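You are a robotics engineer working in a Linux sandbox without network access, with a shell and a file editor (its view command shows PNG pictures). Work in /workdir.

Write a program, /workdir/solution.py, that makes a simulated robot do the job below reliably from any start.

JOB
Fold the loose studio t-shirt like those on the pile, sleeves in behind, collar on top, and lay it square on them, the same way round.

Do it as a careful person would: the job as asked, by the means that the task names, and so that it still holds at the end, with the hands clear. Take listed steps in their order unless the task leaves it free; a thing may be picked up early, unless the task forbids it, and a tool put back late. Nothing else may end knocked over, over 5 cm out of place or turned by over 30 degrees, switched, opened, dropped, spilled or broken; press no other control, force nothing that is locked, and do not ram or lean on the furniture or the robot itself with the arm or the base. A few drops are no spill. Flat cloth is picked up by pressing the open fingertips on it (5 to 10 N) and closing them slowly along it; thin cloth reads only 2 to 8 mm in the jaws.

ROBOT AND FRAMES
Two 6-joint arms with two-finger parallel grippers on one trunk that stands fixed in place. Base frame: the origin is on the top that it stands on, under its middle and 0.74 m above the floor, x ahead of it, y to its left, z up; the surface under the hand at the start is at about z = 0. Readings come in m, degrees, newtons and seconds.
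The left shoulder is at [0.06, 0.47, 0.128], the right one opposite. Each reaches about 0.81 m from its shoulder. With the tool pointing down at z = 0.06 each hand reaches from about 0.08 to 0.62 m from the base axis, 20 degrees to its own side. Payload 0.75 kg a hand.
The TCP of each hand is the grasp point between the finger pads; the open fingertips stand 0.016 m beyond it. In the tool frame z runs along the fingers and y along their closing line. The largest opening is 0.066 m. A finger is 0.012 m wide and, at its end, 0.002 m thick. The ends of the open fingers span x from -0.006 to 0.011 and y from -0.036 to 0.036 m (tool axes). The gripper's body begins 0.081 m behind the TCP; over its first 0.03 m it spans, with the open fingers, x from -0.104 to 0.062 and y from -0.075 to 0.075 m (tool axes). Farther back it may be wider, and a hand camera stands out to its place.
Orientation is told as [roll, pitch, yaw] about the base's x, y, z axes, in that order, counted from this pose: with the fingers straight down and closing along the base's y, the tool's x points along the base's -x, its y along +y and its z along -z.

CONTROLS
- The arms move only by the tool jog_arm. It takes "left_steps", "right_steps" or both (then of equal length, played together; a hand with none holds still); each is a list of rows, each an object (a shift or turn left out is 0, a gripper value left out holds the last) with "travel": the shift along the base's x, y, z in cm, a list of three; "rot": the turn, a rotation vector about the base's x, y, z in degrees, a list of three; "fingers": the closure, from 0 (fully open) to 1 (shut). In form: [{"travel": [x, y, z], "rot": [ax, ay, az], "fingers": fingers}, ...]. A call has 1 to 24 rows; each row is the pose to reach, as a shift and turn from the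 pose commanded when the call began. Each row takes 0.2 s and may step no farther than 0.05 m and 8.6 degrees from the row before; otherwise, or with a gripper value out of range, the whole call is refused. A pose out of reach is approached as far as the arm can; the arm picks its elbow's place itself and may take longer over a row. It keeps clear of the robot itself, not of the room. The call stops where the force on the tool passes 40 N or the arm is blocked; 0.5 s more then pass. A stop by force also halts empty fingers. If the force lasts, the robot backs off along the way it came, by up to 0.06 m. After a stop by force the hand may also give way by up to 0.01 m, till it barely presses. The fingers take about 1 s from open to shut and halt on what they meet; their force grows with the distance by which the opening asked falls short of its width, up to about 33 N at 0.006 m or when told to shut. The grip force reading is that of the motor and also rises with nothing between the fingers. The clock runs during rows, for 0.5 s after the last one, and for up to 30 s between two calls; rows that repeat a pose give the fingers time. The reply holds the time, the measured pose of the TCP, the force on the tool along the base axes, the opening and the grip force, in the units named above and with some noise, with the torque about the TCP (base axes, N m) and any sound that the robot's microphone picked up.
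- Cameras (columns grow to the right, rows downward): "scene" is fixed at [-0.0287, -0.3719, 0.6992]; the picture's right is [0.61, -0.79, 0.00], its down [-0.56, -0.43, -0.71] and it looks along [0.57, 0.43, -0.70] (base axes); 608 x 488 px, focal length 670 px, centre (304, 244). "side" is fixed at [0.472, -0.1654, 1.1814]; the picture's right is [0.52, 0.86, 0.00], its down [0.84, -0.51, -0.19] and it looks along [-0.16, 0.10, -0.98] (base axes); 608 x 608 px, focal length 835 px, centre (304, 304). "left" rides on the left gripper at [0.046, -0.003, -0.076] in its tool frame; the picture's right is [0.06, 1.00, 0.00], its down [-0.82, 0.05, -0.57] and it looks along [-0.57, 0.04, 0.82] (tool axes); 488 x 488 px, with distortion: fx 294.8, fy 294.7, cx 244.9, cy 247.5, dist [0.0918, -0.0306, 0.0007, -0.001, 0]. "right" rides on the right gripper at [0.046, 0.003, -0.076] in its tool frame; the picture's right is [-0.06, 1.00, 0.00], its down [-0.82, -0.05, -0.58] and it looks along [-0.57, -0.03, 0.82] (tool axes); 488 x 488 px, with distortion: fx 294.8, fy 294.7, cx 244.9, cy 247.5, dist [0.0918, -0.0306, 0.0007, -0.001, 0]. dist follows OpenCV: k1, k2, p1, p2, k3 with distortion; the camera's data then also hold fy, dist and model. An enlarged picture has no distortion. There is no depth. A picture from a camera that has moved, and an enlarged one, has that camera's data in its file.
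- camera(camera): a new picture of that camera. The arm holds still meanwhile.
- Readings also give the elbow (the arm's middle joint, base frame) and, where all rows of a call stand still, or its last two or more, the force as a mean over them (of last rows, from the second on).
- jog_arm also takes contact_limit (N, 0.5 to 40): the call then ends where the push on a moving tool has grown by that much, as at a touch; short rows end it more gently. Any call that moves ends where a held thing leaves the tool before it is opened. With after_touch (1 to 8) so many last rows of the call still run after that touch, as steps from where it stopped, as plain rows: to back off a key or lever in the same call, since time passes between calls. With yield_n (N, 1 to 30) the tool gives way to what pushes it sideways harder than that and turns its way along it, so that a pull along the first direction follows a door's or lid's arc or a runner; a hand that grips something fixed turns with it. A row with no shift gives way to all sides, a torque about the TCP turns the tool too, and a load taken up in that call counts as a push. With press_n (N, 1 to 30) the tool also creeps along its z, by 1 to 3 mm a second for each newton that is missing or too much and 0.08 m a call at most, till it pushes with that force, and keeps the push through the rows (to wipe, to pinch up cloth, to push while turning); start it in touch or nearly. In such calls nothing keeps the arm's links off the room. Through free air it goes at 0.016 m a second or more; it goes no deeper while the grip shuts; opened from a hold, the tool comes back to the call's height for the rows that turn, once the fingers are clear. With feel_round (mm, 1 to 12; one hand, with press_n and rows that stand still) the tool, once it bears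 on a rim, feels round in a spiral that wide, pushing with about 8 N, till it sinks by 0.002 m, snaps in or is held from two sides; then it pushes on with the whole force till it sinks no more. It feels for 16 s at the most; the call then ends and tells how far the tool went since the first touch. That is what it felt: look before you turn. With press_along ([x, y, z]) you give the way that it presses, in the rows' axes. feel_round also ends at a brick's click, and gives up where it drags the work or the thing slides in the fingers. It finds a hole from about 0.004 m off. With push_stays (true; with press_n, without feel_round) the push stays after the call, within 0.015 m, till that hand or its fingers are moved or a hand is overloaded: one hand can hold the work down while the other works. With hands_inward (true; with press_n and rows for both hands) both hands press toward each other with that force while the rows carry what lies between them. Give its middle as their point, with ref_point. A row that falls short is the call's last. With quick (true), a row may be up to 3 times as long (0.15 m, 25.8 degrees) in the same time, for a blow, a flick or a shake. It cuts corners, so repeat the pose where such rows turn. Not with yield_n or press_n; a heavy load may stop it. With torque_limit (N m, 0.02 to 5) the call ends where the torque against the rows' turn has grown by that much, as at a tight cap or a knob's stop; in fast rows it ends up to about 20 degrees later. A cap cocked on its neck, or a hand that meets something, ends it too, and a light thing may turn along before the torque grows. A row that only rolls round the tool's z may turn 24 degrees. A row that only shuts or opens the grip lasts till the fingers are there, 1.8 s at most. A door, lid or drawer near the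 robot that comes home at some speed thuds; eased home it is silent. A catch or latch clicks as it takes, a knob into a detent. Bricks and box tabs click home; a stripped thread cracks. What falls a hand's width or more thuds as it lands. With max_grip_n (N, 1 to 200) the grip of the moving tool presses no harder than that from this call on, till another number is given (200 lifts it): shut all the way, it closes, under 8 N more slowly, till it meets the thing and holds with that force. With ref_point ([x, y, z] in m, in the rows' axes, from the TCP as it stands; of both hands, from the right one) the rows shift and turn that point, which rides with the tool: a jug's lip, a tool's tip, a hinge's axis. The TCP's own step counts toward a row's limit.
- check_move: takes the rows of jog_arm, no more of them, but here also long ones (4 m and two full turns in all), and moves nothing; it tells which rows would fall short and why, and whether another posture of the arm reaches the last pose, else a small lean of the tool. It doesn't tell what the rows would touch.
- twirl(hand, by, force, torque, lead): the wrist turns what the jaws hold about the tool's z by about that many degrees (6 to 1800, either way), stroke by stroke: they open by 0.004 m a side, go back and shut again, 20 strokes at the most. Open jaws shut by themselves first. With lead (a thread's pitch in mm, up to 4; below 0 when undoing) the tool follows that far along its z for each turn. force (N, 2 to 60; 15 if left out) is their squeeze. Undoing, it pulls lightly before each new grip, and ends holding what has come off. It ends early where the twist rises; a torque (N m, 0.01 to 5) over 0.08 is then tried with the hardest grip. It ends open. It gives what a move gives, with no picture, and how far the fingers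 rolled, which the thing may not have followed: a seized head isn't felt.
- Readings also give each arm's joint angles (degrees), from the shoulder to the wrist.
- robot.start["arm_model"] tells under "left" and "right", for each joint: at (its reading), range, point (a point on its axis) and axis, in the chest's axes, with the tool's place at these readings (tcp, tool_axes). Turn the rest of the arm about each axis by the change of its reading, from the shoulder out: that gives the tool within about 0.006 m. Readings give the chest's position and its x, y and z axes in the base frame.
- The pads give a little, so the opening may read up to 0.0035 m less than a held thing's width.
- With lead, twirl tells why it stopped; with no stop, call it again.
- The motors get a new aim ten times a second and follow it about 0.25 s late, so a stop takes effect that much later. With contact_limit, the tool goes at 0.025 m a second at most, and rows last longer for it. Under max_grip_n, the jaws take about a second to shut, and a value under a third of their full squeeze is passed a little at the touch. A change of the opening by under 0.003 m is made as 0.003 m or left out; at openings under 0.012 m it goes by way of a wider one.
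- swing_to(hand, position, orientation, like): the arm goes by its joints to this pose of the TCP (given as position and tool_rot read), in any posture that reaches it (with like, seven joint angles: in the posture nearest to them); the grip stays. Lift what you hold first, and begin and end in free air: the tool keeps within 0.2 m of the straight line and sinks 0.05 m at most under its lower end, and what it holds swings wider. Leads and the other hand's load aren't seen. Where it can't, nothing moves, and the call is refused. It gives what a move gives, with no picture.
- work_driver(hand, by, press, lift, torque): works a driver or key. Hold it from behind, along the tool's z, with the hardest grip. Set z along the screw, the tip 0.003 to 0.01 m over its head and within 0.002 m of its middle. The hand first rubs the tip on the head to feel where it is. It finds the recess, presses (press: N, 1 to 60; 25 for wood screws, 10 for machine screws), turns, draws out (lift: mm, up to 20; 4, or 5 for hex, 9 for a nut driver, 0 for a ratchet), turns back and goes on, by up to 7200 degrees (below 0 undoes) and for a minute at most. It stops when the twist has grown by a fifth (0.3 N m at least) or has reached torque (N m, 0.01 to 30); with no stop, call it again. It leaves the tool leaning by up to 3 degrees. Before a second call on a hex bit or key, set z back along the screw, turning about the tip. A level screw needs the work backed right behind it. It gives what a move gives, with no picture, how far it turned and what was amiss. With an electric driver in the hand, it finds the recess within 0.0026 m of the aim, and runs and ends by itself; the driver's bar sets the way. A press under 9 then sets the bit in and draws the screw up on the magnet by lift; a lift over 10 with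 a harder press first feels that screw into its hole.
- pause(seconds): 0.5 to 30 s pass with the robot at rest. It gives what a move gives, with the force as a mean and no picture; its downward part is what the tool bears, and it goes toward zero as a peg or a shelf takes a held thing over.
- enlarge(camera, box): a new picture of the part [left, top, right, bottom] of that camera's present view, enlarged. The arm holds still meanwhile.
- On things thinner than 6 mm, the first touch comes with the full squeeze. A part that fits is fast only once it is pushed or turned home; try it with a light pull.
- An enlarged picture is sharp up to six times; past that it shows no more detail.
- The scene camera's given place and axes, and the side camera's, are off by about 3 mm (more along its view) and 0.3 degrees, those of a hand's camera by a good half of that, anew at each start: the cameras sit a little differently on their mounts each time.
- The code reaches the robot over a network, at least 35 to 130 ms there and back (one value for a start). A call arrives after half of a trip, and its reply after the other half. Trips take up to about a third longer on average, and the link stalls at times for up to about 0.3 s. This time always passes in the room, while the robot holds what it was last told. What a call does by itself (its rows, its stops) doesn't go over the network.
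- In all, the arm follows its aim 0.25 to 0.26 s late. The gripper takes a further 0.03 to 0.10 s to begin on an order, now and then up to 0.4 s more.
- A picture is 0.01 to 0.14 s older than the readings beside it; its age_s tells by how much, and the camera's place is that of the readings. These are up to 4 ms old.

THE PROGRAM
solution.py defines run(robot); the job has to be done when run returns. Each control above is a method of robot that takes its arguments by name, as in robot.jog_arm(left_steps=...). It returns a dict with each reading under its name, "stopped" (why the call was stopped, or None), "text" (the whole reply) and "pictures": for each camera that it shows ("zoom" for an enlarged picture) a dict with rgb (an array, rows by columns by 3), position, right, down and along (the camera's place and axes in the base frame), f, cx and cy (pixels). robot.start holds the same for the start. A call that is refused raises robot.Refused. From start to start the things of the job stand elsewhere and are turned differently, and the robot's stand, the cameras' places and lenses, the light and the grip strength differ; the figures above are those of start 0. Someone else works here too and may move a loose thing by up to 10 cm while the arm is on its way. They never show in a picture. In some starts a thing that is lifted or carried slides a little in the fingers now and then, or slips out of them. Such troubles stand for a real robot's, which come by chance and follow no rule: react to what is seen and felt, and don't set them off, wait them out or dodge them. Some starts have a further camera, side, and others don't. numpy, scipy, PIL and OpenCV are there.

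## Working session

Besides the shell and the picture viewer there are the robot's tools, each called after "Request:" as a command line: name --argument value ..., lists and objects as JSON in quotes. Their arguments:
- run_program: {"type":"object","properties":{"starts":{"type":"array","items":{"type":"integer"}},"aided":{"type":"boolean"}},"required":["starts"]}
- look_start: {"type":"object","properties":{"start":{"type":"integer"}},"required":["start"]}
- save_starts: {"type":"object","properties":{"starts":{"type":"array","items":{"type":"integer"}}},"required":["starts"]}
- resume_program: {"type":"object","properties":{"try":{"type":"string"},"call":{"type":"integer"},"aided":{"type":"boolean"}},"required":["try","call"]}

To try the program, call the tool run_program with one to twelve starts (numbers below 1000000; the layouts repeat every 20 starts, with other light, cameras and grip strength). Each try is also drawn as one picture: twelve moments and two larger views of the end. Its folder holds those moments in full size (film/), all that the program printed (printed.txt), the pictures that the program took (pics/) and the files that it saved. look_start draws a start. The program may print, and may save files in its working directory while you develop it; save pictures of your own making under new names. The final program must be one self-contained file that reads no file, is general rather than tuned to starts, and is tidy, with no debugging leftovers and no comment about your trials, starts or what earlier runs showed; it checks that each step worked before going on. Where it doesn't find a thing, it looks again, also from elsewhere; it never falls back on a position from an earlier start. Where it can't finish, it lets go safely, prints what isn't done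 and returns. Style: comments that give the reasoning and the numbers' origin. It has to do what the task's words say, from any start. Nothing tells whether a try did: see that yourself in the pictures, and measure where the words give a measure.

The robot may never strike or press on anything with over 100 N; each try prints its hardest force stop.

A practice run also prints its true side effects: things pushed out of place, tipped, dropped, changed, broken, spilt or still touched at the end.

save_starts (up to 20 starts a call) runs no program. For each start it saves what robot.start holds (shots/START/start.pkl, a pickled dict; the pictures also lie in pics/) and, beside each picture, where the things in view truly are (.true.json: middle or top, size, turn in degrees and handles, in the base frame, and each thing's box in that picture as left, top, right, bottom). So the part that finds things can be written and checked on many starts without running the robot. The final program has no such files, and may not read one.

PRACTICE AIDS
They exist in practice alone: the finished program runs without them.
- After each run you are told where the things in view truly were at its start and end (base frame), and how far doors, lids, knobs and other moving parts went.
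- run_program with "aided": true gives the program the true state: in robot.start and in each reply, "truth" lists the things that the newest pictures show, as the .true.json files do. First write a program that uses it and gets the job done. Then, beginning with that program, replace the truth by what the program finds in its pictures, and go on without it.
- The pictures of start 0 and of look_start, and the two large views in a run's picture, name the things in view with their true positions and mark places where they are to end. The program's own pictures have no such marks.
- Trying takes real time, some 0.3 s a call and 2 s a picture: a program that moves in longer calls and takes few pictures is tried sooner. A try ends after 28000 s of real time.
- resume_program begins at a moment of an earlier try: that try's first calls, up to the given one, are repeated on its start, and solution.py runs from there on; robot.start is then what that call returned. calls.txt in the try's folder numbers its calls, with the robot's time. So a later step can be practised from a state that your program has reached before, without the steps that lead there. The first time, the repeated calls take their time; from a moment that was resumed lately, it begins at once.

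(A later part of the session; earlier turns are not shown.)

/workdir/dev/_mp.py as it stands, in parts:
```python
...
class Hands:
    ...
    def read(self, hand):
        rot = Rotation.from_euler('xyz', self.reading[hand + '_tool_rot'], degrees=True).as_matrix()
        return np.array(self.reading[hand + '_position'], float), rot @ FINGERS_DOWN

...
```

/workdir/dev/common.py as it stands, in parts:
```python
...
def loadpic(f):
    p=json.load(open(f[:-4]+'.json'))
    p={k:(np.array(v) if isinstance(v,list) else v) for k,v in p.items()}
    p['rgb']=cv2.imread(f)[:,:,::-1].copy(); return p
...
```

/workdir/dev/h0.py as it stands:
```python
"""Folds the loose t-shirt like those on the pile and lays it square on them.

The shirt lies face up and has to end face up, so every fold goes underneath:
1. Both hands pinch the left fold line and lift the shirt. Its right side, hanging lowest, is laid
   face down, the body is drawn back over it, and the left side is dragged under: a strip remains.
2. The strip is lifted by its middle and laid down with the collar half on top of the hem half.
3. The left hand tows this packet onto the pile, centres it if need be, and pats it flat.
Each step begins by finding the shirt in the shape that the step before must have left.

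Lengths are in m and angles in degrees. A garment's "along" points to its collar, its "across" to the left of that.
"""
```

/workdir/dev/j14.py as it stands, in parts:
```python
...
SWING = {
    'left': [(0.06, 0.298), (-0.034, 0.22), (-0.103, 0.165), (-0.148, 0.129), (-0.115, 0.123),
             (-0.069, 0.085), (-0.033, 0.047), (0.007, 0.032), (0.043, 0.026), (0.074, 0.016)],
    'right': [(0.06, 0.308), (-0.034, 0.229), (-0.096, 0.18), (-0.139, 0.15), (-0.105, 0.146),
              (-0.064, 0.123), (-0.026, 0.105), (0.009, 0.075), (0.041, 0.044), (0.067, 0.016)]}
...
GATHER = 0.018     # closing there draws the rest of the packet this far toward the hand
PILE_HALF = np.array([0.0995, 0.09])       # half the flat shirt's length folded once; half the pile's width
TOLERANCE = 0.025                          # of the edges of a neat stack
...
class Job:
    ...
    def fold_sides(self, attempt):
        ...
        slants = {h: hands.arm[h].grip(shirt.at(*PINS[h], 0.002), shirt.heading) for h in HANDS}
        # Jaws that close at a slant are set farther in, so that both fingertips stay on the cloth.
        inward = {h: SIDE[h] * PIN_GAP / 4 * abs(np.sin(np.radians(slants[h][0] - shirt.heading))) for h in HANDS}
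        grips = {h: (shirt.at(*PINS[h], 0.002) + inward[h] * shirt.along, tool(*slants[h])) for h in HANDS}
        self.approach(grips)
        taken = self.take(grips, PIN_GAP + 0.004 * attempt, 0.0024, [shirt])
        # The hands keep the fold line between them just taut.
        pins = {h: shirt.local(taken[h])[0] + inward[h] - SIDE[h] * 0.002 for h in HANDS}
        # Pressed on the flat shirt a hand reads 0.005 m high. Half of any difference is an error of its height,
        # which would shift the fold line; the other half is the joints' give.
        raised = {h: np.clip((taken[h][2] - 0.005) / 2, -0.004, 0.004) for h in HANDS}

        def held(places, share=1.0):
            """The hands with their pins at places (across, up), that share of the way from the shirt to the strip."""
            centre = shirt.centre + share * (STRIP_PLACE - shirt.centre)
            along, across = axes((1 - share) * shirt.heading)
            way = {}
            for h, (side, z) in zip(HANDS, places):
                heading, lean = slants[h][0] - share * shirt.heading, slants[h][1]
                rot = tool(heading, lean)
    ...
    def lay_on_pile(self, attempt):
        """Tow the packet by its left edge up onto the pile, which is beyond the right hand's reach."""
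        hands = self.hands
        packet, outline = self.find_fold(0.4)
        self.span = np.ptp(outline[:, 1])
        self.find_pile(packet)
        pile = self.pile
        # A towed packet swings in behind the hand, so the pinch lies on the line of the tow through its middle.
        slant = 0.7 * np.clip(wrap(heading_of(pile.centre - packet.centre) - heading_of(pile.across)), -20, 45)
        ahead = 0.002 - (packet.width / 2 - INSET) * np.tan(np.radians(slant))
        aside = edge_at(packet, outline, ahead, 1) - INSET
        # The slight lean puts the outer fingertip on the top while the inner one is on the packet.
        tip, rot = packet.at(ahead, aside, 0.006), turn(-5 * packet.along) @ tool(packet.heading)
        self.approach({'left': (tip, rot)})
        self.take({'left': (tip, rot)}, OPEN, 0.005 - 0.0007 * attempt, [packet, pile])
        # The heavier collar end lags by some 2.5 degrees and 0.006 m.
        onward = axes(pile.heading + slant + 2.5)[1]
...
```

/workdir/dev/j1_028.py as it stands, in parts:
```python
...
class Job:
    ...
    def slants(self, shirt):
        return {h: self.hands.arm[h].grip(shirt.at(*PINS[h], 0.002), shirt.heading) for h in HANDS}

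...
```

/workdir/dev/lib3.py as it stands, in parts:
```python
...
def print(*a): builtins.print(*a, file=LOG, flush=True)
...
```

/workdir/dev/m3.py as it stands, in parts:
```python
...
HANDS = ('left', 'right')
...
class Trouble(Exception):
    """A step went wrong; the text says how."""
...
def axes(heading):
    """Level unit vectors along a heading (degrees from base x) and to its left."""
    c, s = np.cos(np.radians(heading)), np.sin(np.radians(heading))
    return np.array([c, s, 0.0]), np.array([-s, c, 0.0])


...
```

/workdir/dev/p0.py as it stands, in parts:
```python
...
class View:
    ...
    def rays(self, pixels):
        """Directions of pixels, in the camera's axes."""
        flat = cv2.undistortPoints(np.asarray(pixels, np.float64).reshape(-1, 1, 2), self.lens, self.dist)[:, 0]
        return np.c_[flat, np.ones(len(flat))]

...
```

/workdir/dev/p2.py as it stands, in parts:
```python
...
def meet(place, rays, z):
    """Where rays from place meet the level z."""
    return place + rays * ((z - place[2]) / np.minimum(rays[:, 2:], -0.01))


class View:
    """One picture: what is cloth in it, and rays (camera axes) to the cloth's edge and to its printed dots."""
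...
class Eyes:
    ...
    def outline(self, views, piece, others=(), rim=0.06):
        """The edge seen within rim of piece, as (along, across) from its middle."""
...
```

View /workdir/view/m84.png

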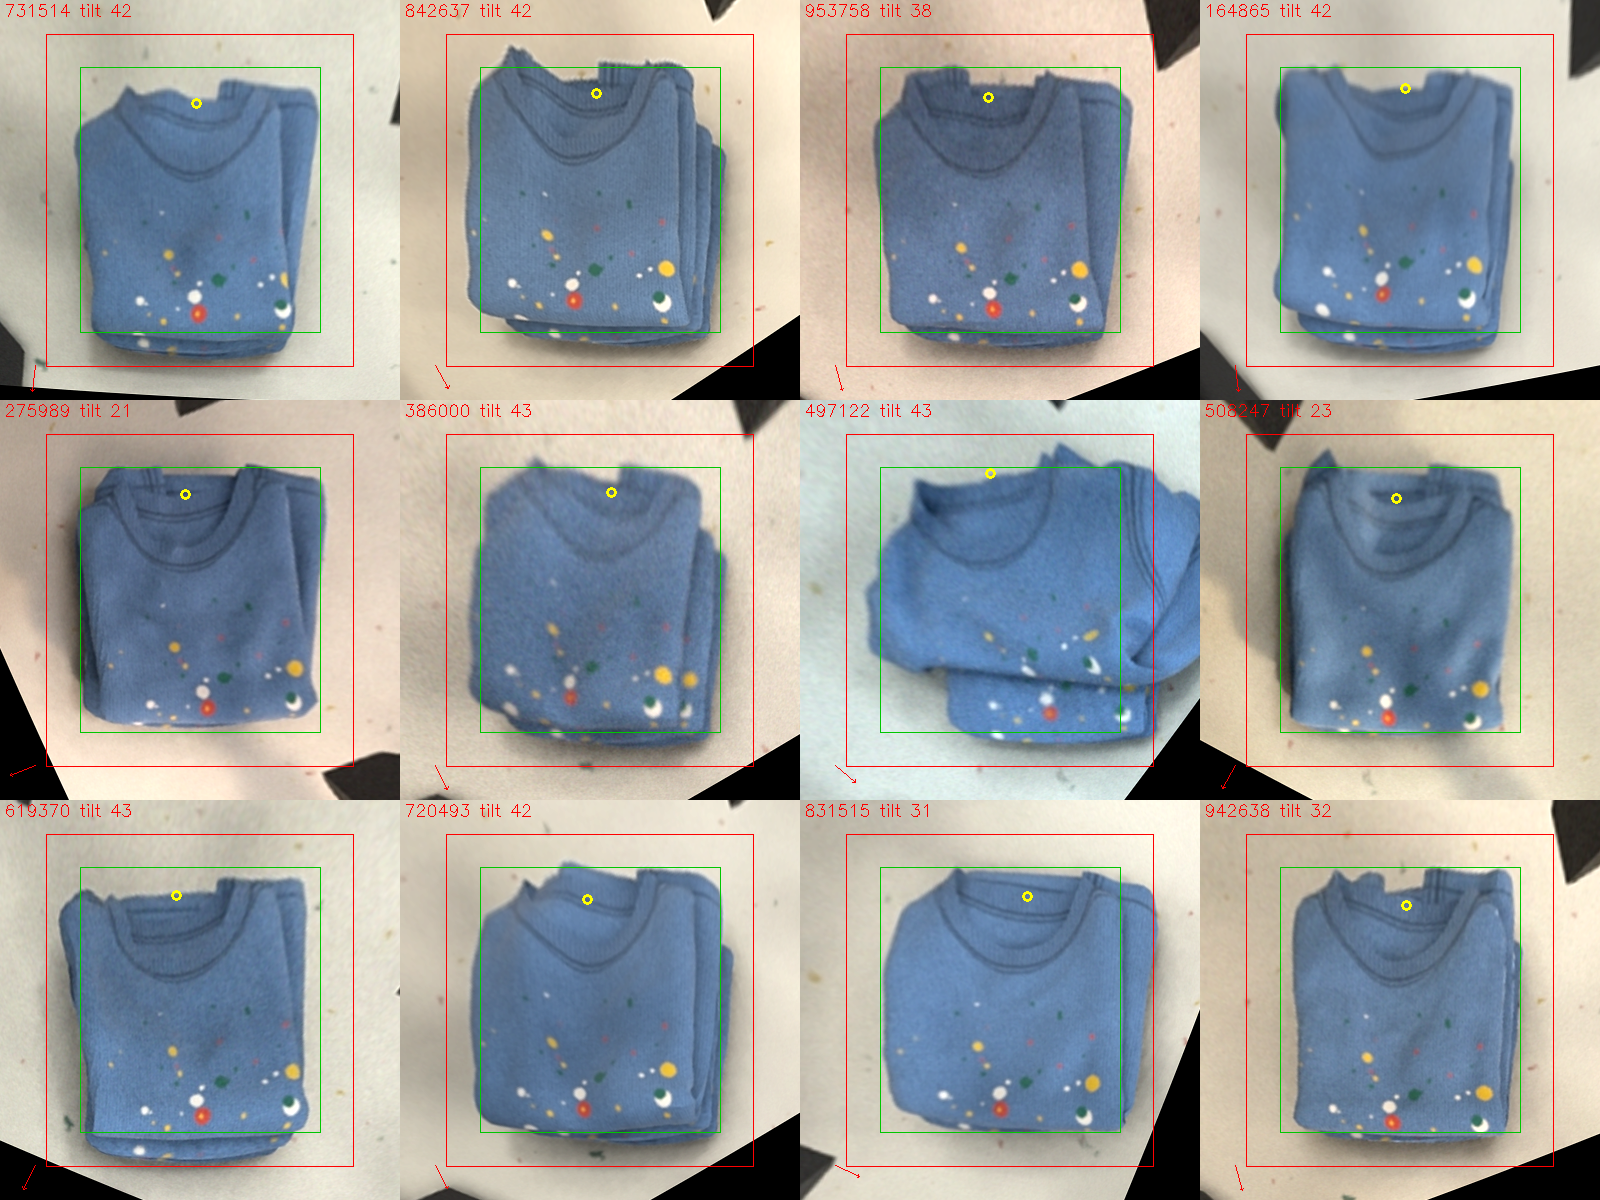

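View /workdir/view/m.png

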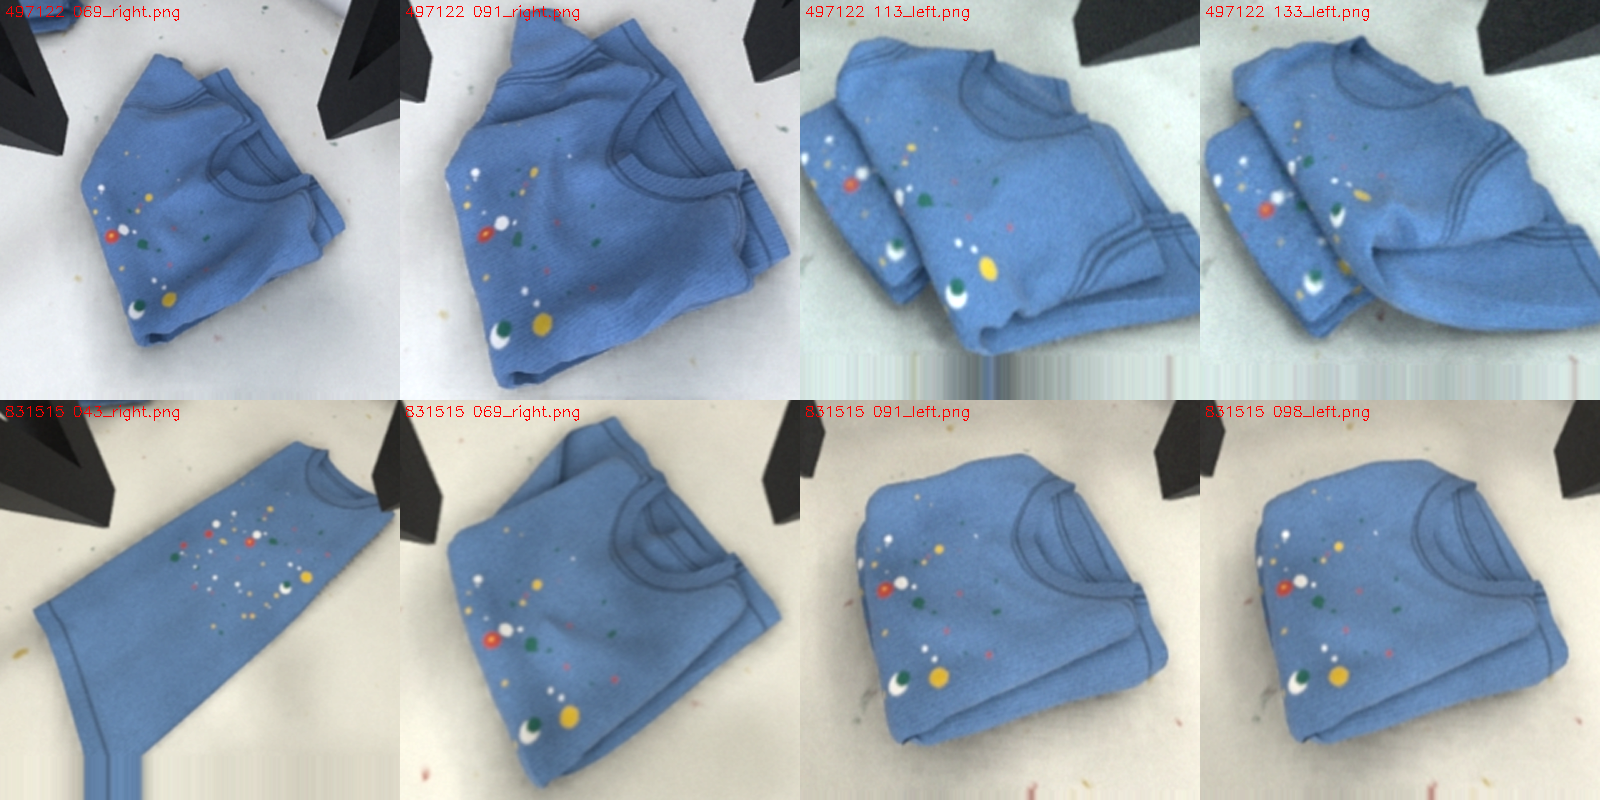

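```bash
cd /workdir/dev; cat > sw.py <<'E'
import re,glob,numpy as np
ints=lambda s:np.array(re.findall(r'-?\d+',s),int)
R={}
for f in sorted(glob.glob('/workdir/runs/*_start*/log.txt')):
    run=int(f.split('/')[3][:3]); st=int(f.split('start')[1].split('/')[0])
    if run<58: continue
    L=open(f).read().split('\n')
    iS=[i for i,l in enumerate(L) if l.startswith('S ')]
    if not iS: continue
    iS=iS[0]; ip=[i for i,l in enumerate(L[:iS]) if l.startswith('pinch')]
    if not ip: continue
    ip=ip[-1]; G=[l for l in L[:ip] if l.startswith('grip')][-2:]
    try:
        s=ints(L[iS+1].split('own')[1]).reshape(5,2); s=s[:,1]-s[4,1]
        tips=ints(L[ip+1]); T=[l for l in L[ip:iS] if l.startswith('t=')]
        ez=[[int(ints(x.split(']')[0])[2]) for x in l.split('err=[')[1:]] for l in T[:5]]
        P=[l for l in L if l.startswith('P ')]
        print('%2d'%(st%20),run,st,'SW',ints(L[iS])[1],'PW',ints(P[0])[1] if P else 0,'own',s[:4],'grip',*[ints(g)[[0,1,3,4]] for g in G],'tips',tips,L[ip][6:],ez)
    except Exception as e: pass
E
python3 sw.py | sort -n | cut -c1-215; python3 - <<'E'
import cv2,numpy as np
a=[cv2.imread(f'/workdir/runs/{d}')[::-1,::-1] for d in ('084_start497122/pics/043_right.png','084_start831515/pics/043_right.png','084_start164865/pics/043_right.png')]
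b=[cv2.resize(cv2.imread(f'/workdir/runs/{d}'),(488,488)) for d in ('084_start497122/pics/041_side.png','084_start831515/pics/041_side.png','084_start164865/pics/041_side.png')]
cv2.imwrite('/workdir/view/m.png',np.vstack([np.hstack(a),np.hstack(b)]))
E
```

```text
 0 58 1700 SW 144 PW 163 own [ 14  -3  73 -50] grip [212 -78   0  -4] [539  21  20  32] tips [ 2 -4  3 -1  5  8] 0.0034 0.0034 [[-16, -18], [2, 3], [1, 4], [0, -1], [0, 0]]
 0 67 6000 SW 141 PW 148 own [ 24  -2  82 -40] grip [204 -71   0   0] [534  19  15  32] tips [ 2 -2  3  4  1  8] 0.0043 0.0038 [[3, -17], [-8, 5], [-3, 2], [-3, 0], [3, -1]]
 0 67 6100 SW 146 PW 159 own [ 26  -1  82 -51] grip [209 -66   0   0] [539  24  25  32] tips [ 1 -2  4  2  4 10] 0.0032 0.003 [[-2, -18], [-10, 1], [-1, 6], [1, 1], [-1, -2]]
 0 75 6020 SW 156 PW 170 own [ 26 -14  64 -52] grip [206 -69   0   0] [532  23  15  32] tips [ 1 -1  4  4  1  9] 0.0034 0.0031 [[0, -16], [-12, 6], [2, 3], [1, 1], [-1, -2]]
 0 75 6120 SW 152 PW 170 own [ 52 -12  72 -47] grip [206 -71   0   0] [531  28  20  32] tips [ 0 -2  0  1  3 12] 0.0038 0.0029 [[4, -16], [-12, 6], [-1, 2], [0, 1], [1, -2]]
 0 77 6060 SW 153 PW 168 own [ 23  -2  72 -47] grip [209 -72   0   0] [532  30  25  32] tips [ 0 -2  2  1  4  8] 0.0044 0.0042 [[11, -22], [-15, 9], [-1, 1], [0, 1], [0, -2]]
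 0 80 6140 SW 154 PW 185 own [ 41  -1  78 -35] grip [207 -76   0   0] [529  28  20  32] tips [ 0 -5  6  3  1 13] 0.0046 0.0038 [[-12, -16], [1, 2], [-1, 2], [4, 2], [-4, -3]]
 1 58 1701 SW 151 PW 165 own [ 27  -9  67 -58] grip [232 -37   0   0] [573 -16  25  32] tips [ 1  1  2  5 -1  9] 0.0039 0.0039 [[-1, -22], [-6, 6], [2, 6], [0, -1], [-3, 1]]
 1 58 1721 SW 148 PW 169 own [ 19  -8  72 -56] grip [230 -35   0   0] [571 -16  25  32] tips [ 0 -2  4  0  5  9] 0.0038 0.0038 [[-4, -20], [-2, 6], [1, 3], [2, -1], [-3, 1]]
 1 76 6041 SW 143 PW 161 own [ 26  11  86 -48] grip [233 -34   0   0] [571  -4  35  32] tips [ 2 -2  1  4  7 12] 0.0039 0.0039 [[-3, -23], [-4, 1], [1, 4], [1, -1], [-2, 1]]
 2 58 1702 SW 152 PW 171 own [ 13 -18  55 -63] grip [115 -21   0 -12] [456 -48   0   8] tips [ 0 -3  0  1  2 -1] 0.004 0.0043 [[-3, 5], [-3, -15], [2, 2], [1, -2], [-2, 2]]
 2 58 1722 SW 155 PW 179 own [ 19 -13  59 -53] grip [117 -22   0 -12] [458 -47   0   8] tips [ 1 -2  1  0  3  0] 0.0043 0.0037 [[-8, 5], [-9, -14], [10, 5], [2, -3], [-2, -1]]
 2 67 6002 SW 150 PW 156 own [ 13  -4  59 -60] grip [116 -21   0 -12] [457 -47   0   8] tips [-1 -2  5  1  2  2] 0.0048 0.0037 [[-4, 9], [-12, -20], [12, 3], [1, -1], [-2, 2]]
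 2 67 6102 SW 150 PW 158 own [ 10  -9  56 -61] grip [117 -24   0 -12] [458 -51   0   8] tips [2 0 2 3 3 3] 0.004 0.0042 [[-3, 4], [-8, -17], [6, 7], [1, -3], [-1, 2]]
 2 75 6022 SW 157 PW 172 own [ 33 -12  69 -38] grip [113 -15   0 -12] [451 -32   0  12] tips [ 1 -2  1  1  2  0] 0.0038 0.0037 [[-7, 4], [1, -9], [0, 0], [0, -1], [-1, 0]]
 2 75 6122 SW 165 PW 181 own [ 37 -11  59 -35] grip [117 -17   0 -12] [456 -38   0   8] tips [ 3 -2 -1  4  4  1] 0.0032 0.0032 [[-5, -14], [4, 2], [-4, 1], [4, 0], [-2, -1]]
 2 77 6062 SW 162 PW 186 own [  4 -21  36 -48] grip [113 -20   0 -12] [452 -37   0   8] tips [ 0 -2  4  3  5  0] 0.004 0.0036 [[-8, -13], [2, 2], [1, 1], [1, -1], [-3, 1]]
 2 80 6142 SW 162 PW 186 own [ 21  -9  41 -48] grip [117 -20   0 -12] [456 -34   0  12] tips [ 0 -2  2  2  0  0] 0.0041 0.0037 [[-7, 8], [3, -14], [0, 3], [0, -3], [-1, 2]]
 3 58 1703 SW 146 PW 178 own [ 13 -15  57 -61] grip [232 -35   0   0] [574 -15  30  32] tips [ 1 -3  1  2  4  4] 0.0047 0.004 [[-5, -21], [4, 8], [-3, 4], [1, 0], [-3, -3]]
 3 76 6043 SW 152 PW 157 own [ 19  -8  68 -59] grip [235 -35   0   0] [572  -4  35  32] tips [ 4 -1  1  0  3  1] 0.0034 0.0032 [[-4, -21], [-1, 10], [1, 4], [-3, -1], [0, -3]]
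 4 76 6044 SW 154 PW 164 own [ 19 -17  55 -65] grip [184 -79   0   0] [521 -48   0  20] tips [-1 -1  3  4 -2 -1] 0.0039 0.0042 [[5, -17], [-14, 5], [-1, 2], [5, 2], [-4, -1]]
 4 80 6144 SW 157 PW 172 own [ 38   3  68 -46] grip [184 -76   0   0] [521 -40   0  24] tips [ 1 -3  3  5 -2 -2] 0.0032 0.0034 [[11, -6], [-16, -9], [2, 5], [-1, 0], [-2, -1]]
 5 76 6045 SW 153 PW 162 own [ 30  -7  73 -55] grip [224 -27   0   0] [561  12  25  36] tips [ 1 -2  5  2  5  8] 0.0034 0.0027 [[-3, -19], [-3, 4], [0, 1], [3, 1], [-3, -2]]
 6 76 6046 SW 165 PW 183 own [ 23 -20  41 -47] grip [128 -30   0 -12] [466  -6   0  20] tips [-2 -2  3  2  2 -2] 0.0041 0.0041 [[-5, -18], [3, 3], [-2, 6], [1, -1], [-1, 1]]
 6 77 6066 SW 161 PW 237 own [ 26 -11  59 -40] grip [124 -30   0 -12] [462  -5   0  20] tips [ 1 -2  4  1  3 -6] 0.0037 0.004 [[-6, -16], [3, 4], [-1, 2], [1, -1], [-2, 2]]
 6 80 6146 SW 154 PW 171 own [ 22  -6  62 -55] grip [123 -32   0 -12] [462  -7   0  20] tips [ 2 -3  5  3  1 -1] 0.0045 0.0042 [[-5, 4], [1, -9], [0, 1], [0, -2], [0, 2]]
 7 67 6007 SW 145 PW 161 own [  8 -15  59 -65] grip [200 -75   0   0] [540 -42   0  28] tips [-1 -3  7  3  4  7] 0.0041 0.0034 [[7, 1], [-12, -13], [0, 2], [-1, 0], [-1, -2]]
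 7 67 6107 SW 145 PW 153 own [ 11  -8  65 -63] grip [195 -66   0   0] [536 -48   0  24] tips [ 0 -1  8  3  0  1] 0.0037 0.0041 [[1, -18], [-9, 7], [-1, 3], [2, 0], [-3, 0]]
 7 75 6027 SW 165 PW 185 own [ 23 -28  45 -52] grip [196 -61   0   0] [534 -37   0  28] tips [ 0 -3  8  3  2  1] 0.0044 0.0037 [[-2, 2], [-2, -18], [-4, -4], [2, 9], [-2, 0]]
 7 75 6127 SW 157 PW 173 own [ 23 -21  59 -57] grip [196 -66   0   0] [533 -34   0  28] tips [ 1 -3  7  4  3  3] 0.004 0.004 [[0, -18], [-13, 10], [2, -10], [2, 11], [-3, -1]]
 7 77 6067 SW 152 PW 179 own [ 12 -18  52 -65] grip [196 -74   0   0] [533 -39   0  28] tips [ 0 -2  3  2  3  3] 0.0035 0.0047 [[4, 2], [-7, -12], [0, -3], [1, 6], [-1, -1]]
 7 80 6147 SW 153 PW 166 own [ 17 -18  59 -57] grip [197 -70   0   0] [534 -34   0  28] tips [ 0 -3  6  5  1  5] 0.0029 0.0043 [[3, 5], [-8, -19], [3, 8], [0, -3], [-1, -2]]
 8 58 1708 SW 151 PW 181 own [ 19 -16  58 -73] grip [170 -42   0   0] [510  -8   0  28] tips [ 1 -1  2  2  3  7] 0.004 0.0044 [[-4, -21], [2, 4], [-2, -6], [1, 11], [-1, 0]]
 8 76 6048 SW 155 PW 173 own [ 16  -4  57 -48] grip [169 -42   0   0] [505   4   0  32] tips [ 3 -1  1  4  1  7] 0.004 0.0043 [[-9, 0], [2, -14], [2, -2], [-1, 4], [-1, 2]]
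 8 77 6068 SW 154 PW 176 own [ 18  -7  64 -51] grip [168 -44   0   0] [504   1   0  32] tips [ 3 -2  1  3  4  7] 0.0046 0.0046 [[-1, 4], [-2, -20], [-1, 0], [3, 7], [-2, -4]]
 9 76 6049 SW 154 PW 174 own [ 34  -4  51 -56] grip [213 -63   0   0] [545   6  15  32] tips [ 2 -1  6  2  2  4] 0.0037 0.004 [[3, -19], [-14, 9], [3, 0], [1, 1], [-3, -3]]
 9 77 6069 SW 150 PW 156 own [ 23  -3  77 -55] grip [215 -65   0   0] [547   3  15  32] tips [ 0 -2  6  4  0  9] 0.004 0.0038 [[8, -2], [-17, -14], [2, 5], [-1, 0], [-1, -1]]
 9 80 6149 SW 156 PW 170 own [ 44  -9  63 -57] grip [214 -63   0   0] [546   4  15  32] tips [ 2 -2  6  5  2  5] 0.004 0.004 [[5, -18], [-16, 1], [2, 4], [1, 0], [0, 0]]
10 67 6010 SW 145 PW 153 own [ 18 -11  68 -59] grip [204 -57   0   0] [544 -12   5  32] tips [ 1 -1  0  4  1  5] 0.0038 0.0038 [[6, -18], [-31, 7], [19, 1], [0, 1], [-2, -3]]
10 67 6110 SW 148 PW 158 own [ 19 -17  57 -69] grip [206 -50   0   0] [546  -7  10  32] tips [0 0 2 5 1 5] 0.004 0.0045 [[3, -18], [-12, 4], [2, 3], [4, -1], [-4, 0]]
10 75 6030 SW 157 PW 168 own [ 56 -13  73 -47] grip [205 -56   0   0] [539   5  10  32] tips [ 1 -1  0  4 -2 11] 0.0038 0.0035 [[1, -17], [-7, 4], [0, 2], [1, 0], [-4, -2]]
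10 75 6130 SW 156 PW 171 own [ 37 -14  61 -48] grip [207 -49   0   0] [543   3  15  32] tips [ 3  0 -1  3  0  4] 0.0045 0.0043 [[-6, -5], [-4, -3], [2, -6], [1, 4], [-3, 0]]
10 77 6070 SW 152 PW 164 own [ 34  -5  67 -41] grip [204 -61   0   0] [538  -2   5  32] tips [ 0 -2  0  6  4  4] 0.0042 0.004 [[2, -17], [-14, 2], [2, 2], [2, 2], [-2, -1]]
10 80 6150 SW 154 PW 166 own [ 34  -8  72 -46] grip [205 -61   0   0] [538   6  10  32] tips [-1 -3  0  6 -1  9] 0.0032 0.004 [[6, -20], [-15, 4], [0, 2], [4, 3], [-3, 0]]
11 76 6051 SW 153 PW 160 own [ 31 -10  75 -54] grip [226 -38   0   0] [564 -18  20  32] tips [-1 -1  5  4  0 11] 0.0041 0.0038 [[-2, -3], [-6, -11], [-1, 1], [5, 1], [-2, -1]]
11 80 6151 SW 154 PW 159 own [ 30  -4  76 -55] grip [222 -37   0   0] [560 -10  20  32] tips [1 0 3 1 3 8] 0.0045 0.0028 [[-4, -17], [-2, 11], [1, -1], [1, 0], [-2, 0]]
12 58 1712 SW 148 PW 163 own [ 12 -18  56 -65] grip [161 -74   0   0] [502 -48   0  16] tips [ 0  0  1  2  2 -2] 0.0038 0.0038 [[6, -13], [-13, 6], [-1, 2], [1, 0], [1, 0]]
12 76 6052 SW 154 PW 168 own [ 20  -7  65 -50] grip [155 -79   0   0] [492 -42   0  16] tips [ 1 -1  0  2  2  3] 0.0034 0.0045 [[8, 3], [-13, -14], [-1, 2], [0, 1], [-1, 0]]
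12 80 6152 SW 156 PW 168 own [ 15  -3  49 -55] grip [162 -81   0   0] [498 -37   0  20] tips [ 0 -1  0  3  1 -3] 0.004 0.004 [[8, 4], [-14, -10], [-1, 1], [1, 1], [0, -2]]
13 58 1713 SW 150 PW 167 own [ 21  -2  73 -49] grip [194 -41   0   0] [536 -34   0  28] tips [ 1 -2  4  5  4 -1] 0.004 0.0041 [[-3, -16], [-7, 0], [2, -3], [0, 5], [-1, -1]]
13 67 6013 SW 147 PW 159 own [ 15  -7  69 -61] grip [194 -39   0   0] [536 -36   0  28] tips [1 0 2 5 4 7] 0.004 0.0036 [[-3, -14], [-4, 0], [0, -2], [2, 6], [-2, -1]]
13 67 6113 SW 147 PW 168 own [ 18  -7  73 -46] grip [197 -37   0   0] [539 -39   0  28] tips [-1 -2  4  5  4  1] 0.0043 0.004 [[-4, -16], [0, 4], [-3, -5], [2, 3], [-3, 1]]
13 75 6033 SW 167 PW 183 own [ 38 -19  44 -49] grip [206 -78   0   0] [544 -62   0  24] tips [ 1 -3  6  1  1  3] 0.0035 0.0035 [[-14, 4], [-1, -16], [2, 1], [3, 2], [-4, -1]]
13 75 6133 SW 164 PW 188 own [ 39 -24  57 -45] grip [196 -33   0   0] [535 -21   0  32] tips [ 0 -2  4  3  4  5] 0.0035 0.0042 [[-8, -21], [-1, 1], [1, -1], [4, 5], [-5, -1]]
13 77 6073 SW 159 PW 199 own [ 26 -15  57 -47] grip [197 -38   0   0] [536 -20   0  32] tips [ 0 -1  3  3  2  4] 0.0043 0.0036 [[-3, -15], [-5, -2], [2, -3], [1, 8], [-2, -2]]
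13 80 6153 SW 152 PW 168 own [ 23  -1  76 -53] grip [196 -40   0   0] [534 -24   0  32] tips [ 0 -1  6  4  1 11] 0.0043 0.0043 [[-4, -19], [-2, 3], [1, -2], [0, 5], [-3, 0]]
14 76 6054 SW 155 PW 173 own [ 22  -9  58 -53] grip [199 -19   0   0] [536  17  25  32] tips [ 1 -3 -1  1  4  3] 0.0032 0.004 [[-5, -25], [2, 6], [0, 4], [1, 0], [0, 0]]
15 58 1715 SW 147 PW 166 own [ 28  -7  75 -62] grip [155 -18   0  -4] [497 -19   0  24] tips [ 3 -3  0  1  3  6] 0.0046 0.0044 [[-4, -16], [-1, 4], [2, 4], [2, 0], [-2, 1]]
15 67 6015 SW 151 PW 166 own [ 25 -11  64 -62] grip [159 -22   0  -4] [501 -23   0  24] tips [-1 -2 -1  3  5  3] 0.0037 0.0046 [[-3, -18], [-1, 4], [1, 3], [2, 1], [-2, 3]]
15 67 6115 SW 155 PW 173 own [ 33 -16  57 -61] grip [159 -19   0  -4] [501 -22   0  24] tips [ 2  1 -2  5  3  6] 0.0044 0.0039 [[-2, -26], [-6, 7], [8, 2], [-2, 1], [0, 4]]
15 75 6035 SW 165 PW 188 own [ 47  -9  55 -39] grip [158 -15   0  -4] [496  -9   0  28] tips [ 1 -3 -3  2  0  1] 0.0042 0.0045 [[-6, 1], [4, -10], [-3, -9], [1, 10], [1, 1]]
15 75 6135 SW 159 PW 172 own [ 19 -11  54 -50] grip [155 -17   0  -4] [494 -12   0  28] tips [ 0 -2 -1  2  3  9] 0.0042 0.0044 [[-3, 3], [1, -14], [-2, 4], [4, -2], [-1, 1]]
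15 77 6075 SW 158 PW 203 own [ 26 -11  57 -52] grip [157 -20   0  -4] [496 -12   0  28] tips [-1 -1 -1  4 -1  7] 0.0043 0.0037 [[-3, 4], [3, -14], [-2, 1], [2, -2], [0, 3]]
16 58 1716 SW 148 PW 164 own [ 16 -13  62 -70] grip [158 -69   0   0] [499 -47   0  16] tips [-2 -1  8  1  1 -2] 0.0044 0.0043 [[7, 7], [-15, -12], [1, 4], [2, -3], [-2, 0]]
16 76 6056 SW 154 PW 166 own [ 22 -10  64 -60] grip [160 -69   0   0] [497 -37   0  20] tips [-1 -1  5  1  0  4] 0.003 0.003 [[4, 1], [-12, -9], [6, 6], [0, -1], [-4, 0]]
16 80 6156 SW 151 PW 169 own [ 18  -2  66 -47] grip [158 -69   0   0] [495 -36   0  20] tips [ 0 -3  8  3  2  3] 0.003 0.0036 [[7, 6], [-10, -11], [2, -1], [1, 0], [-4, 0]]
17 58 1717 SW 153 PW 182 own [ 36 -26  58 -58] grip [223 -35   0   0] [563   2  30  32] tips [ 1  0  2  3  7 10] 0.0036 0.0034 [[-7, -22], [3, 5], [1, -2], [0, -1], [0, 0]]
17 76 6057 SW 149 PW 170 own [ 14  -5  57 -54] grip [227 -32   0   0] [563  12  25  36] tips [ 0 -2  1  0  4 11] 0.0038 0.0035 [[-5, -3], [3, -13], [-6, 3], [4, 0], [-2, -1]]
17 77 6077 SW 152 PW 170 own [ 17  -8  63 -57] grip [227 -34   0   0] [563  12  25  36] tips [ 1 -2  2  0  4  9] 0.003 0.003 [[1, -4], [-7, -5], [3, 0], [-1, 2], [1, -2]]
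18 77 6078 SW 152 PW 168 own [ 28  -1  62 -53] grip [251 -38   0   0] [589 -13  30  36] tips [ 2 -1  4  5  0 11] 0.0046 0.0042 [[-2, -18], [-3, 4], [2, 3], [2, 0], [-3, -5]]
19 77 6079 SW 152 PW 158 own [ 48  -6  76 -52] grip [226 -23   0   0] [564  -2  35  32] tips [ 1 -1  2  4  3  2] 0.0041 0.0037 [[-5, -19], [-1, 11], [0, 1], [0, -2], [-1, -3]]
19 80 6159 SW 154 PW 157 own [ 23  -9  70 -56] grip [225 -33   0   0] [563  -7  25  32] tips [ 0 -2  4  4  5  9] 0.0029 0.0029 [[-2, -22], [-6, 8], [1, 2], [0, 0], [-1, -3]]
```

View /workdir/view/m.png

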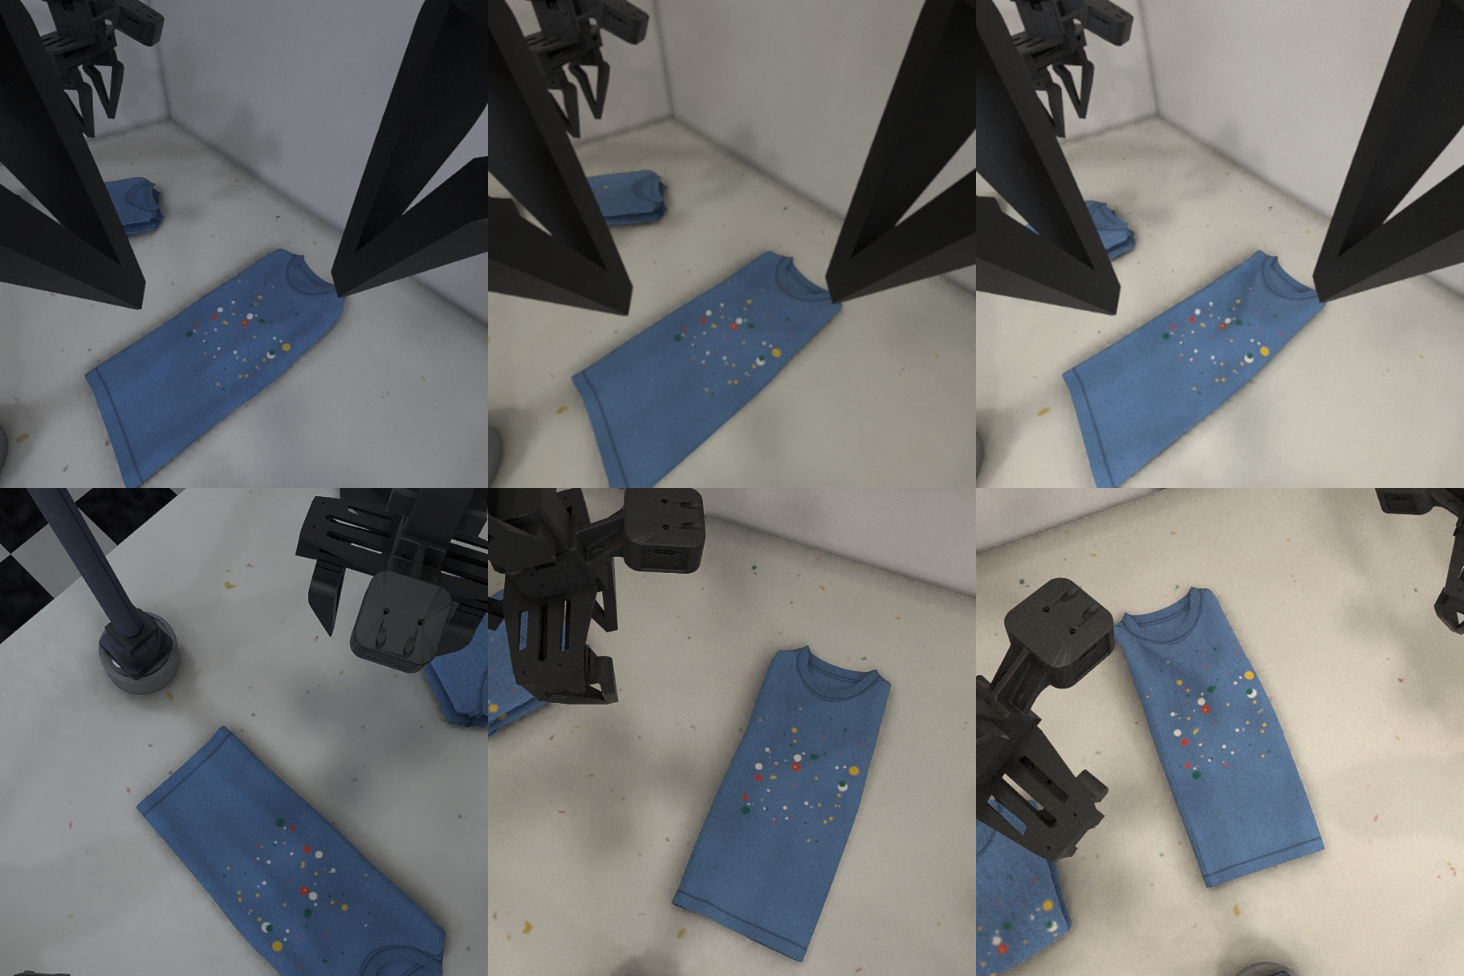

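```bash
cd /workdir/dev; cat > sw2.py <<'E'
import re,glob,numpy as np
ints=lambda s:np.array(re.findall(r'-?\d+',s),int)
R=[]
for f in sorted(glob.glob('/workdir/runs/*_start*/log.txt')):
    run=int(f.split('/')[3][:3]); st=int(f.split('start')[1].split('/')[0])
    if run<58: continue
    L=open(f).read().split('\n')
    iS=[i for i,l in enumerate(L) if l.startswith('S ')]
    if not iS: continue
    iS=iS[0]; ip=[i for i,l in enumerate(L[:iS]) if l.startswith('pinch')]
    if not ip: continue
    ip=ip[-1]; G=[ints(l) for l in L[:ip] if l.startswith('grip')][-2:]
    try:
        s=ints(L[iS+1].split('own')[1]).reshape(5,2); n=s[4,1]; s=s[:,1]-n
        tips=ints(L[ip+1]); P=[l for l in L if l.startswith('P ')]
        sh=[l for l in L[:ip] if l.startswith('shirt')][-1]; head=float(sh.split(')')[1].split()[0]); o=ints(sh.split('own')[1].split('neck')[0]).reshape(4,2); nk=ints(sh.split('neck')[1].split(']')[0])
        R.append([run>=75,ints(L[iS])[1],ints(P[0])[1],*s[:4],n,G[0][4],G[1][3],G[1][3]>0,G[1][4],G[1][0],tips[2],tips[5],tips[1],tips[4],head,o[:2,1].mean(),nk[1],run])
    except Exception as e: pass
R=np.array(R,float); names='new SW PW hL hR cR cL neck leanL slantR slant>0 leanR xR zL zR yL yR head hemerr neckerr run'.split(); C={n:R[:,i] for i,n in enumerate(names)}
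print(len(R))
for y in ('SW','cR','hR','neck'):
    Y=C[y].copy(); 
    for v in (0,1): Y[C['new']==v]-=Y[C['new']==v].mean()
    print(y,'sd %.1f'%Y.std(),{n:round(np.corrcoef(Y,C[n])[0,1],2) for n in names[8:20]})
    for X in (['slantR'],['slantR','zR'],['slantR','zR','zL'],['slantR','zR','zL','head'],['slantR','zR','zL','head','neckerr','hemerr'],['xR','zR','zL']):
        A=np.c_[np.ones(len(R)),C['new'],np.array([C[x] for x in X]).T]; b=np.linalg.lstsq(A,C[y],rcond=None)[0]; r=C[y]-A@b; se=np.sqrt(np.diag(np.linalg.inv(A.T@A)))*r.std()
        print('    ',X,b.round(2),se[2:].round(2),'res %.1f'%r.std())
m=C['run']!=77
for lo,hi in ((140,146),(147,150),(151,154),(155,158),(159,170)):
    k=m&(C['SW']>=lo)&(C['SW']<=hi); print(lo,hi,k.sum(),'PW',C['PW'][k].mean().round(),C['PW'][k].max(),'neck',C['neck'][k].mean().round(1),C['neck'][k].min(),'cR',C['cR'][k].mean().round())
E
python3 sw2.py | sed 's/np.float64//g'; diff <(grep -A4 '^SWING' j6.py) <(grep -A4 '^SWING' j14.py); grep -h '^PINS' j6.py j7.py j8.py j9.py j14.py
```

```text
72
SW sd 4.4 {'leanL': (-0.48), 'slantR': (-0.48), 'slant>0': (-0.49), 'leanR': (-0.45), 'xR': (-0.5), 'zL': (-0.13), 'zR': (-0.45), 'yL': (0.02), 'yR': (-0.09), 'head': (-0.48), 'hemerr': (0.17), 'neckerr': (-0.17)}
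     ['slantR'] [149.85   7.63  -0.18] [0.04] res 3.9
     ['slantR', 'zR'] [ 1.5059e+02  7.6600e+00 -1.3000e-01 -2.6000e-01] [0.05 0.12] res 3.7
     ['slantR', 'zR', 'zL'] [ 1.5129e+02  7.7100e+00 -1.3000e-01 -2.6000e-01 -2.6000e-01] [0.04 0.12 0.16] res 3.7
     ['slantR', 'zR', 'zL', 'head'] [ 1.5151e+02  7.8200e+00 -1.1000e-01 -1.7000e-01 -1.9000e-01 -2.2000e-01] [0.04 0.12 0.16 0.1 ] res 3.5
     ['slantR', 'zR', 'zL', 'head', 'neckerr', 'hemerr'] [ 1.511e+02  7.760e+00 -1.200e-01 -1.300e-01 -1.500e-01 -2.100e-01
 -1.400e-01 -1.000e-02] [0.05 0.13 0.16 0.1  0.15 0.16] res 3.5
     ['xR', 'zR', 'zL'] [ 1.7128e+02  7.5300e+00 -4.0000e-02 -2.6000e-01 -1.4000e-01] [0.02 0.13 0.17] res 3.7
cR sd 9.9 {'leanL': (0.4), 'slantR': (0.47), 'slant>0': (0.5), 'leanR': (0.46), 'xR': (0.45), 'zL': (0.04), 'zR': (0.53), 'yL': (-0.07), 'yR': (0.07), 'head': (0.43), 'hemerr': (-0.35), 'neckerr': (0.03)}
     ['slantR'] [61.71 -3.47  0.4 ] [0.09] res 8.8
     ['slantR', 'zR'] [59.27 -3.57  0.22  0.88] [0.1  0.27] res 8.2
     ['slantR', 'zR', 'zL'] [58.62 -3.62  0.23  0.88  0.25] [0.1  0.26 0.36] res 8.1
     ['slantR', 'zR', 'zL', 'head'] [58.26 -3.78  0.19  0.73  0.14  0.34] [0.1  0.28 0.36 0.22] res 8.0
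     ['slantR', 'zR', 'zL', 'head', 'neckerr', 'hemerr'] [55.97 -4.24  0.12  0.89  0.2   0.21 -0.16 -0.8 ] [0.1  0.28 0.36 0.22 0.32 0.35] res 7.7
     ['xR', 'zR', 'zL'] [31.16 -3.3   0.06  0.94  0.07] [0.03 0.28 0.38] res 8.3
hR sd 6.9 {'leanL': (0.14), 'slantR': (0.31), 'slant>0': (0.29), 'leanR': (0.19), 'xR': (0.17), 'zL': (-0.03), 'zR': (0.26), 'yL': (-0.09), 'yR': (0.0), 'head': (0.24), 'hemerr': (-0.14), 'neckerr': (-0.22)}
     ['slantR'] [-12.08   0.87   0.18] [0.07] res 6.5
     ['slantR', 'zR'] [-12.67   0.84   0.14   0.21] [0.08 0.21] res 6.5
     ['slantR', 'zR', 'zL'] [-12.57   0.85   0.14   0.21  -0.04] [0.08 0.21 0.29] res 6.5
     ['slantR', 'zR', 'zL', 'head'] [-12.71   0.79   0.12   0.15  -0.08   0.13] [0.08 0.22 0.29 0.17] res 6.4
     ['slantR', 'zR', 'zL', 'head', 'neckerr', 'hemerr'] [-14.48   0.54   0.06   0.33   0.1    0.18  -0.61  -0.02] [0.08 0.23 0.29 0.18 0.26 0.28] res 6.2
     ['xR', 'zR', 'zL'] [-14.64   1.03   0.     0.39  -0.07] [0.03 0.22 0.3 ] res 6.6
neck sd 4.7 {'leanL': (0.07), 'slantR': (-0.15), 'slant>0': (-0.21), 'leanR': (-0.02), 'xR': (0.05), 'zL': (0.13), 'zR': (-0.12), 'yL': (0.16), 'yR': (0.12), 'head': (-0.15), 'hemerr': (0.41), 'neckerr': (0.54)}
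     ['slantR'] [ 0.81 -3.82 -0.06] [0.05] res 4.7
     ['slantR', 'zR'] [ 0.96 -3.81 -0.05 -0.06] [0.06 0.15] res 4.7
     ['slantR', 'zR', 'zL'] [ 0.39 -3.85 -0.05 -0.06  0.21] [0.06 0.15 0.21] res 4.6
     ['slantR', 'zR', 'zL', 'head'] [ 0.51 -3.8  -0.03 -0.01  0.25 -0.12] [0.06 0.16 0.21 0.12] res 4.6
     ['slantR', 'zR', 'zL', 'head', 'neckerr', 'hemerr'] [ 4.35 -3.17  0.09 -0.33 -0.01 -0.08  0.89  0.58] [0.04 0.12 0.16 0.1  0.14 0.15] res 3.4
     ['xR', 'zR', 'zL'] [-10.03  -3.9    0.02  -0.23   0.17] [0.02 0.16 0.21] res 4.6
140 146 8 PW 160.0 178.0 neck -0.1 -10.0 cR 72.0
147 150 11 PW 163.0 170.0 neck -0.4 -6.0 cR 64.0
151 154 21 PW 168.0 185.0 neck -3.1 -16.0 cR 66.0
155 158 12 PW 172.0 179.0 neck -4.2 -17.0 cR 61.0
159 170 8 PW 183.0 188.0 neck -2.6 -8.0 cR 50.0
2,5c2,5
<     'left': [(0.06, 0.297), (-0.034, 0.219), (-0.103, 0.164), (-0.147, 0.128), (-0.115, 0.122),
<              (-0.069, 0.084), (-0.033, 0.047), (0.006, 0.032), (0.042, 0.026), (0.073, 0.016)],
<     'right': [(0.06, 0.297), (-0.034, 0.218), (-0.096, 0.169), (-0.135, 0.139), (-0.104, 0.135),
<               (-0.065, 0.114), (-0.03, 0.097), (0.003, 0.069), (0.032, 0.04), (0.057, 0.016)]}
---
>     'left': [(0.06, 0.298), (-0.034, 0.22), (-0.103, 0.165), (-0.148, 0.129), (-0.115, 0.123),
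>              (-0.069, 0.085), (-0.033, 0.047), (0.007, 0.032), (0.043, 0.026), (0.074, 0.016)],
>     'right': [(0.06, 0.308), (-0.034, 0.229), (-0.096, 0.18), (-0.139, 0.15), (-0.105, 0.146),
>               (-0.064, 0.123), (-0.026, 0.105), (0.009, 0.075), (0.041, 0.044), (0.067, 0.016)]}
PINS = {'left': (-0.1835, 0.075), 'right': (0.1585, 0.069)}
PINS = {'left': (-0.1835, 0.075), 'right': (0.1585, 0.069)}
PINS = {'left': (-0.1835, 0.08), 'right': (0.1555, 0.081)}
PINS = {'left': (-0.1835, 0.076), 'right': (0.1555, 0.08)}
PINS = {'left': (-0.1835, 0.076), 'right': (0.1555, 0.08)}
```

```bash
cd /workdir/dev; python3 - <<'E'
s=open('j14.py').read()
def rep(a,b):
    global s
    assert s.count(a)==1,a; s=s.replace(a,b)
rep("""        # Pressed on the flat shirt a hand reads 0.005 m high. Half of any difference is an error of its height,
        # which would shift the fold line; the other half is the joints' give.
        raised = {h: np.clip((taken[h][2] - 0.005) / 2, -0.004, 0.004) for h in HANDS}
""","""        # The strip gets as much wider as the pins swing higher. Pressed on the flat shirt a hand reads 0.005 m high;
        # of any difference, the share named is an error of its height and the rest is the joints' give. A slanted
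        # pinch at the shoulder narrows the strip by 0.0001 m a degree; SWING is laid out for 20 degrees.
        narrowing = 0.0001 * (min(abs(slants['right'][0] - shirt.heading), 30) - 20)
        raised = {h: np.clip(share * (taken[h][2] - 0.005), -0.005, 0.005) + narrowing
                  for h, share in zip(HANDS, (0.5, 0.9))}
""")
rep("""        self.span = np.ptp(outline[:, 1])
""","""        self.span = np.ptp(outline[:, 1])
        # The tow's pinch takes up a little width, but beyond this the shirt would only drag the pile askew.
        if self.span > 2 * (PILE_HALF[1] + TOLERANCE) + GATHER:
            raise Trouble(f'a sleeve has come out of the folds: the shirt lies {100 * self.span:.0f} cm wide')
""")
open('j15.py','w').write(s)
E
cat > sp.py <<'E'
import importlib.util
from common import *
spec=importlib.util.spec_from_file_location('sol','/workdir/dev/final_082.py'); S=importlib.util.module_from_spec(spec); spec.loader.exec_module(S)
out=[]
for d in sorted(glob.glob('/workdir/runs/08[1-4]_start*')+glob.glob('/workdir/runs/07[89]_start*')):
    f=sorted(glob.glob(d+'/pics/*right.png'),key=lambda f:int(os.path.basename(f).split('_')[0]))[-1]
    v=S.View('right',loadpic(f),None); p=S.meet(v.place,v.edge@v.axes.T,0.013); p=p[np.linalg.norm(p[:,:2]-[0.34,-0.055],axis=1)<0.19]
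    out.append((int(1000*min(np.ptp(p@S.axes(h)[1]) for h in range(-6,22,3))),d.split('/')[-1]))
print(sorted(out)[::-1][:12], sorted(out)[len(out)//2])
E
OMP_NUM_THREADS=1 python3 sp.py; ./mk.sh h0.py m3.py p2.py j15.py dbg1.py; OMP_NUM_THREADS=1 timeout 200 python3 fake2.py 2 5 15 18 2>&1 | tail -8 | cut -c1-200; ./mk.sh h0.py m3.py p2.py j15.py; awk 'length>120' ../solution.py | wc -l; cp ../solution.py cand_085.py
```

```text
[(278, '084_start953758'), (276, '079_start148201'), (275, '083_start523461'), (273, '082_start8031'), (266, '083_start745603'), (265, '084_start942638'), (263, '079_start704818'), (262, '084_start497122'), (262, '078_start7043'), (258, '078_start7171'), (249, '081_start8051'), (234, '081_start8004')] (183, '082_start8092')
built
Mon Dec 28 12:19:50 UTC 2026
2 114
5 108
15 112
   drawn [-0.015  0.037] 4
18 127
built
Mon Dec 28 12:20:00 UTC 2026
0
```

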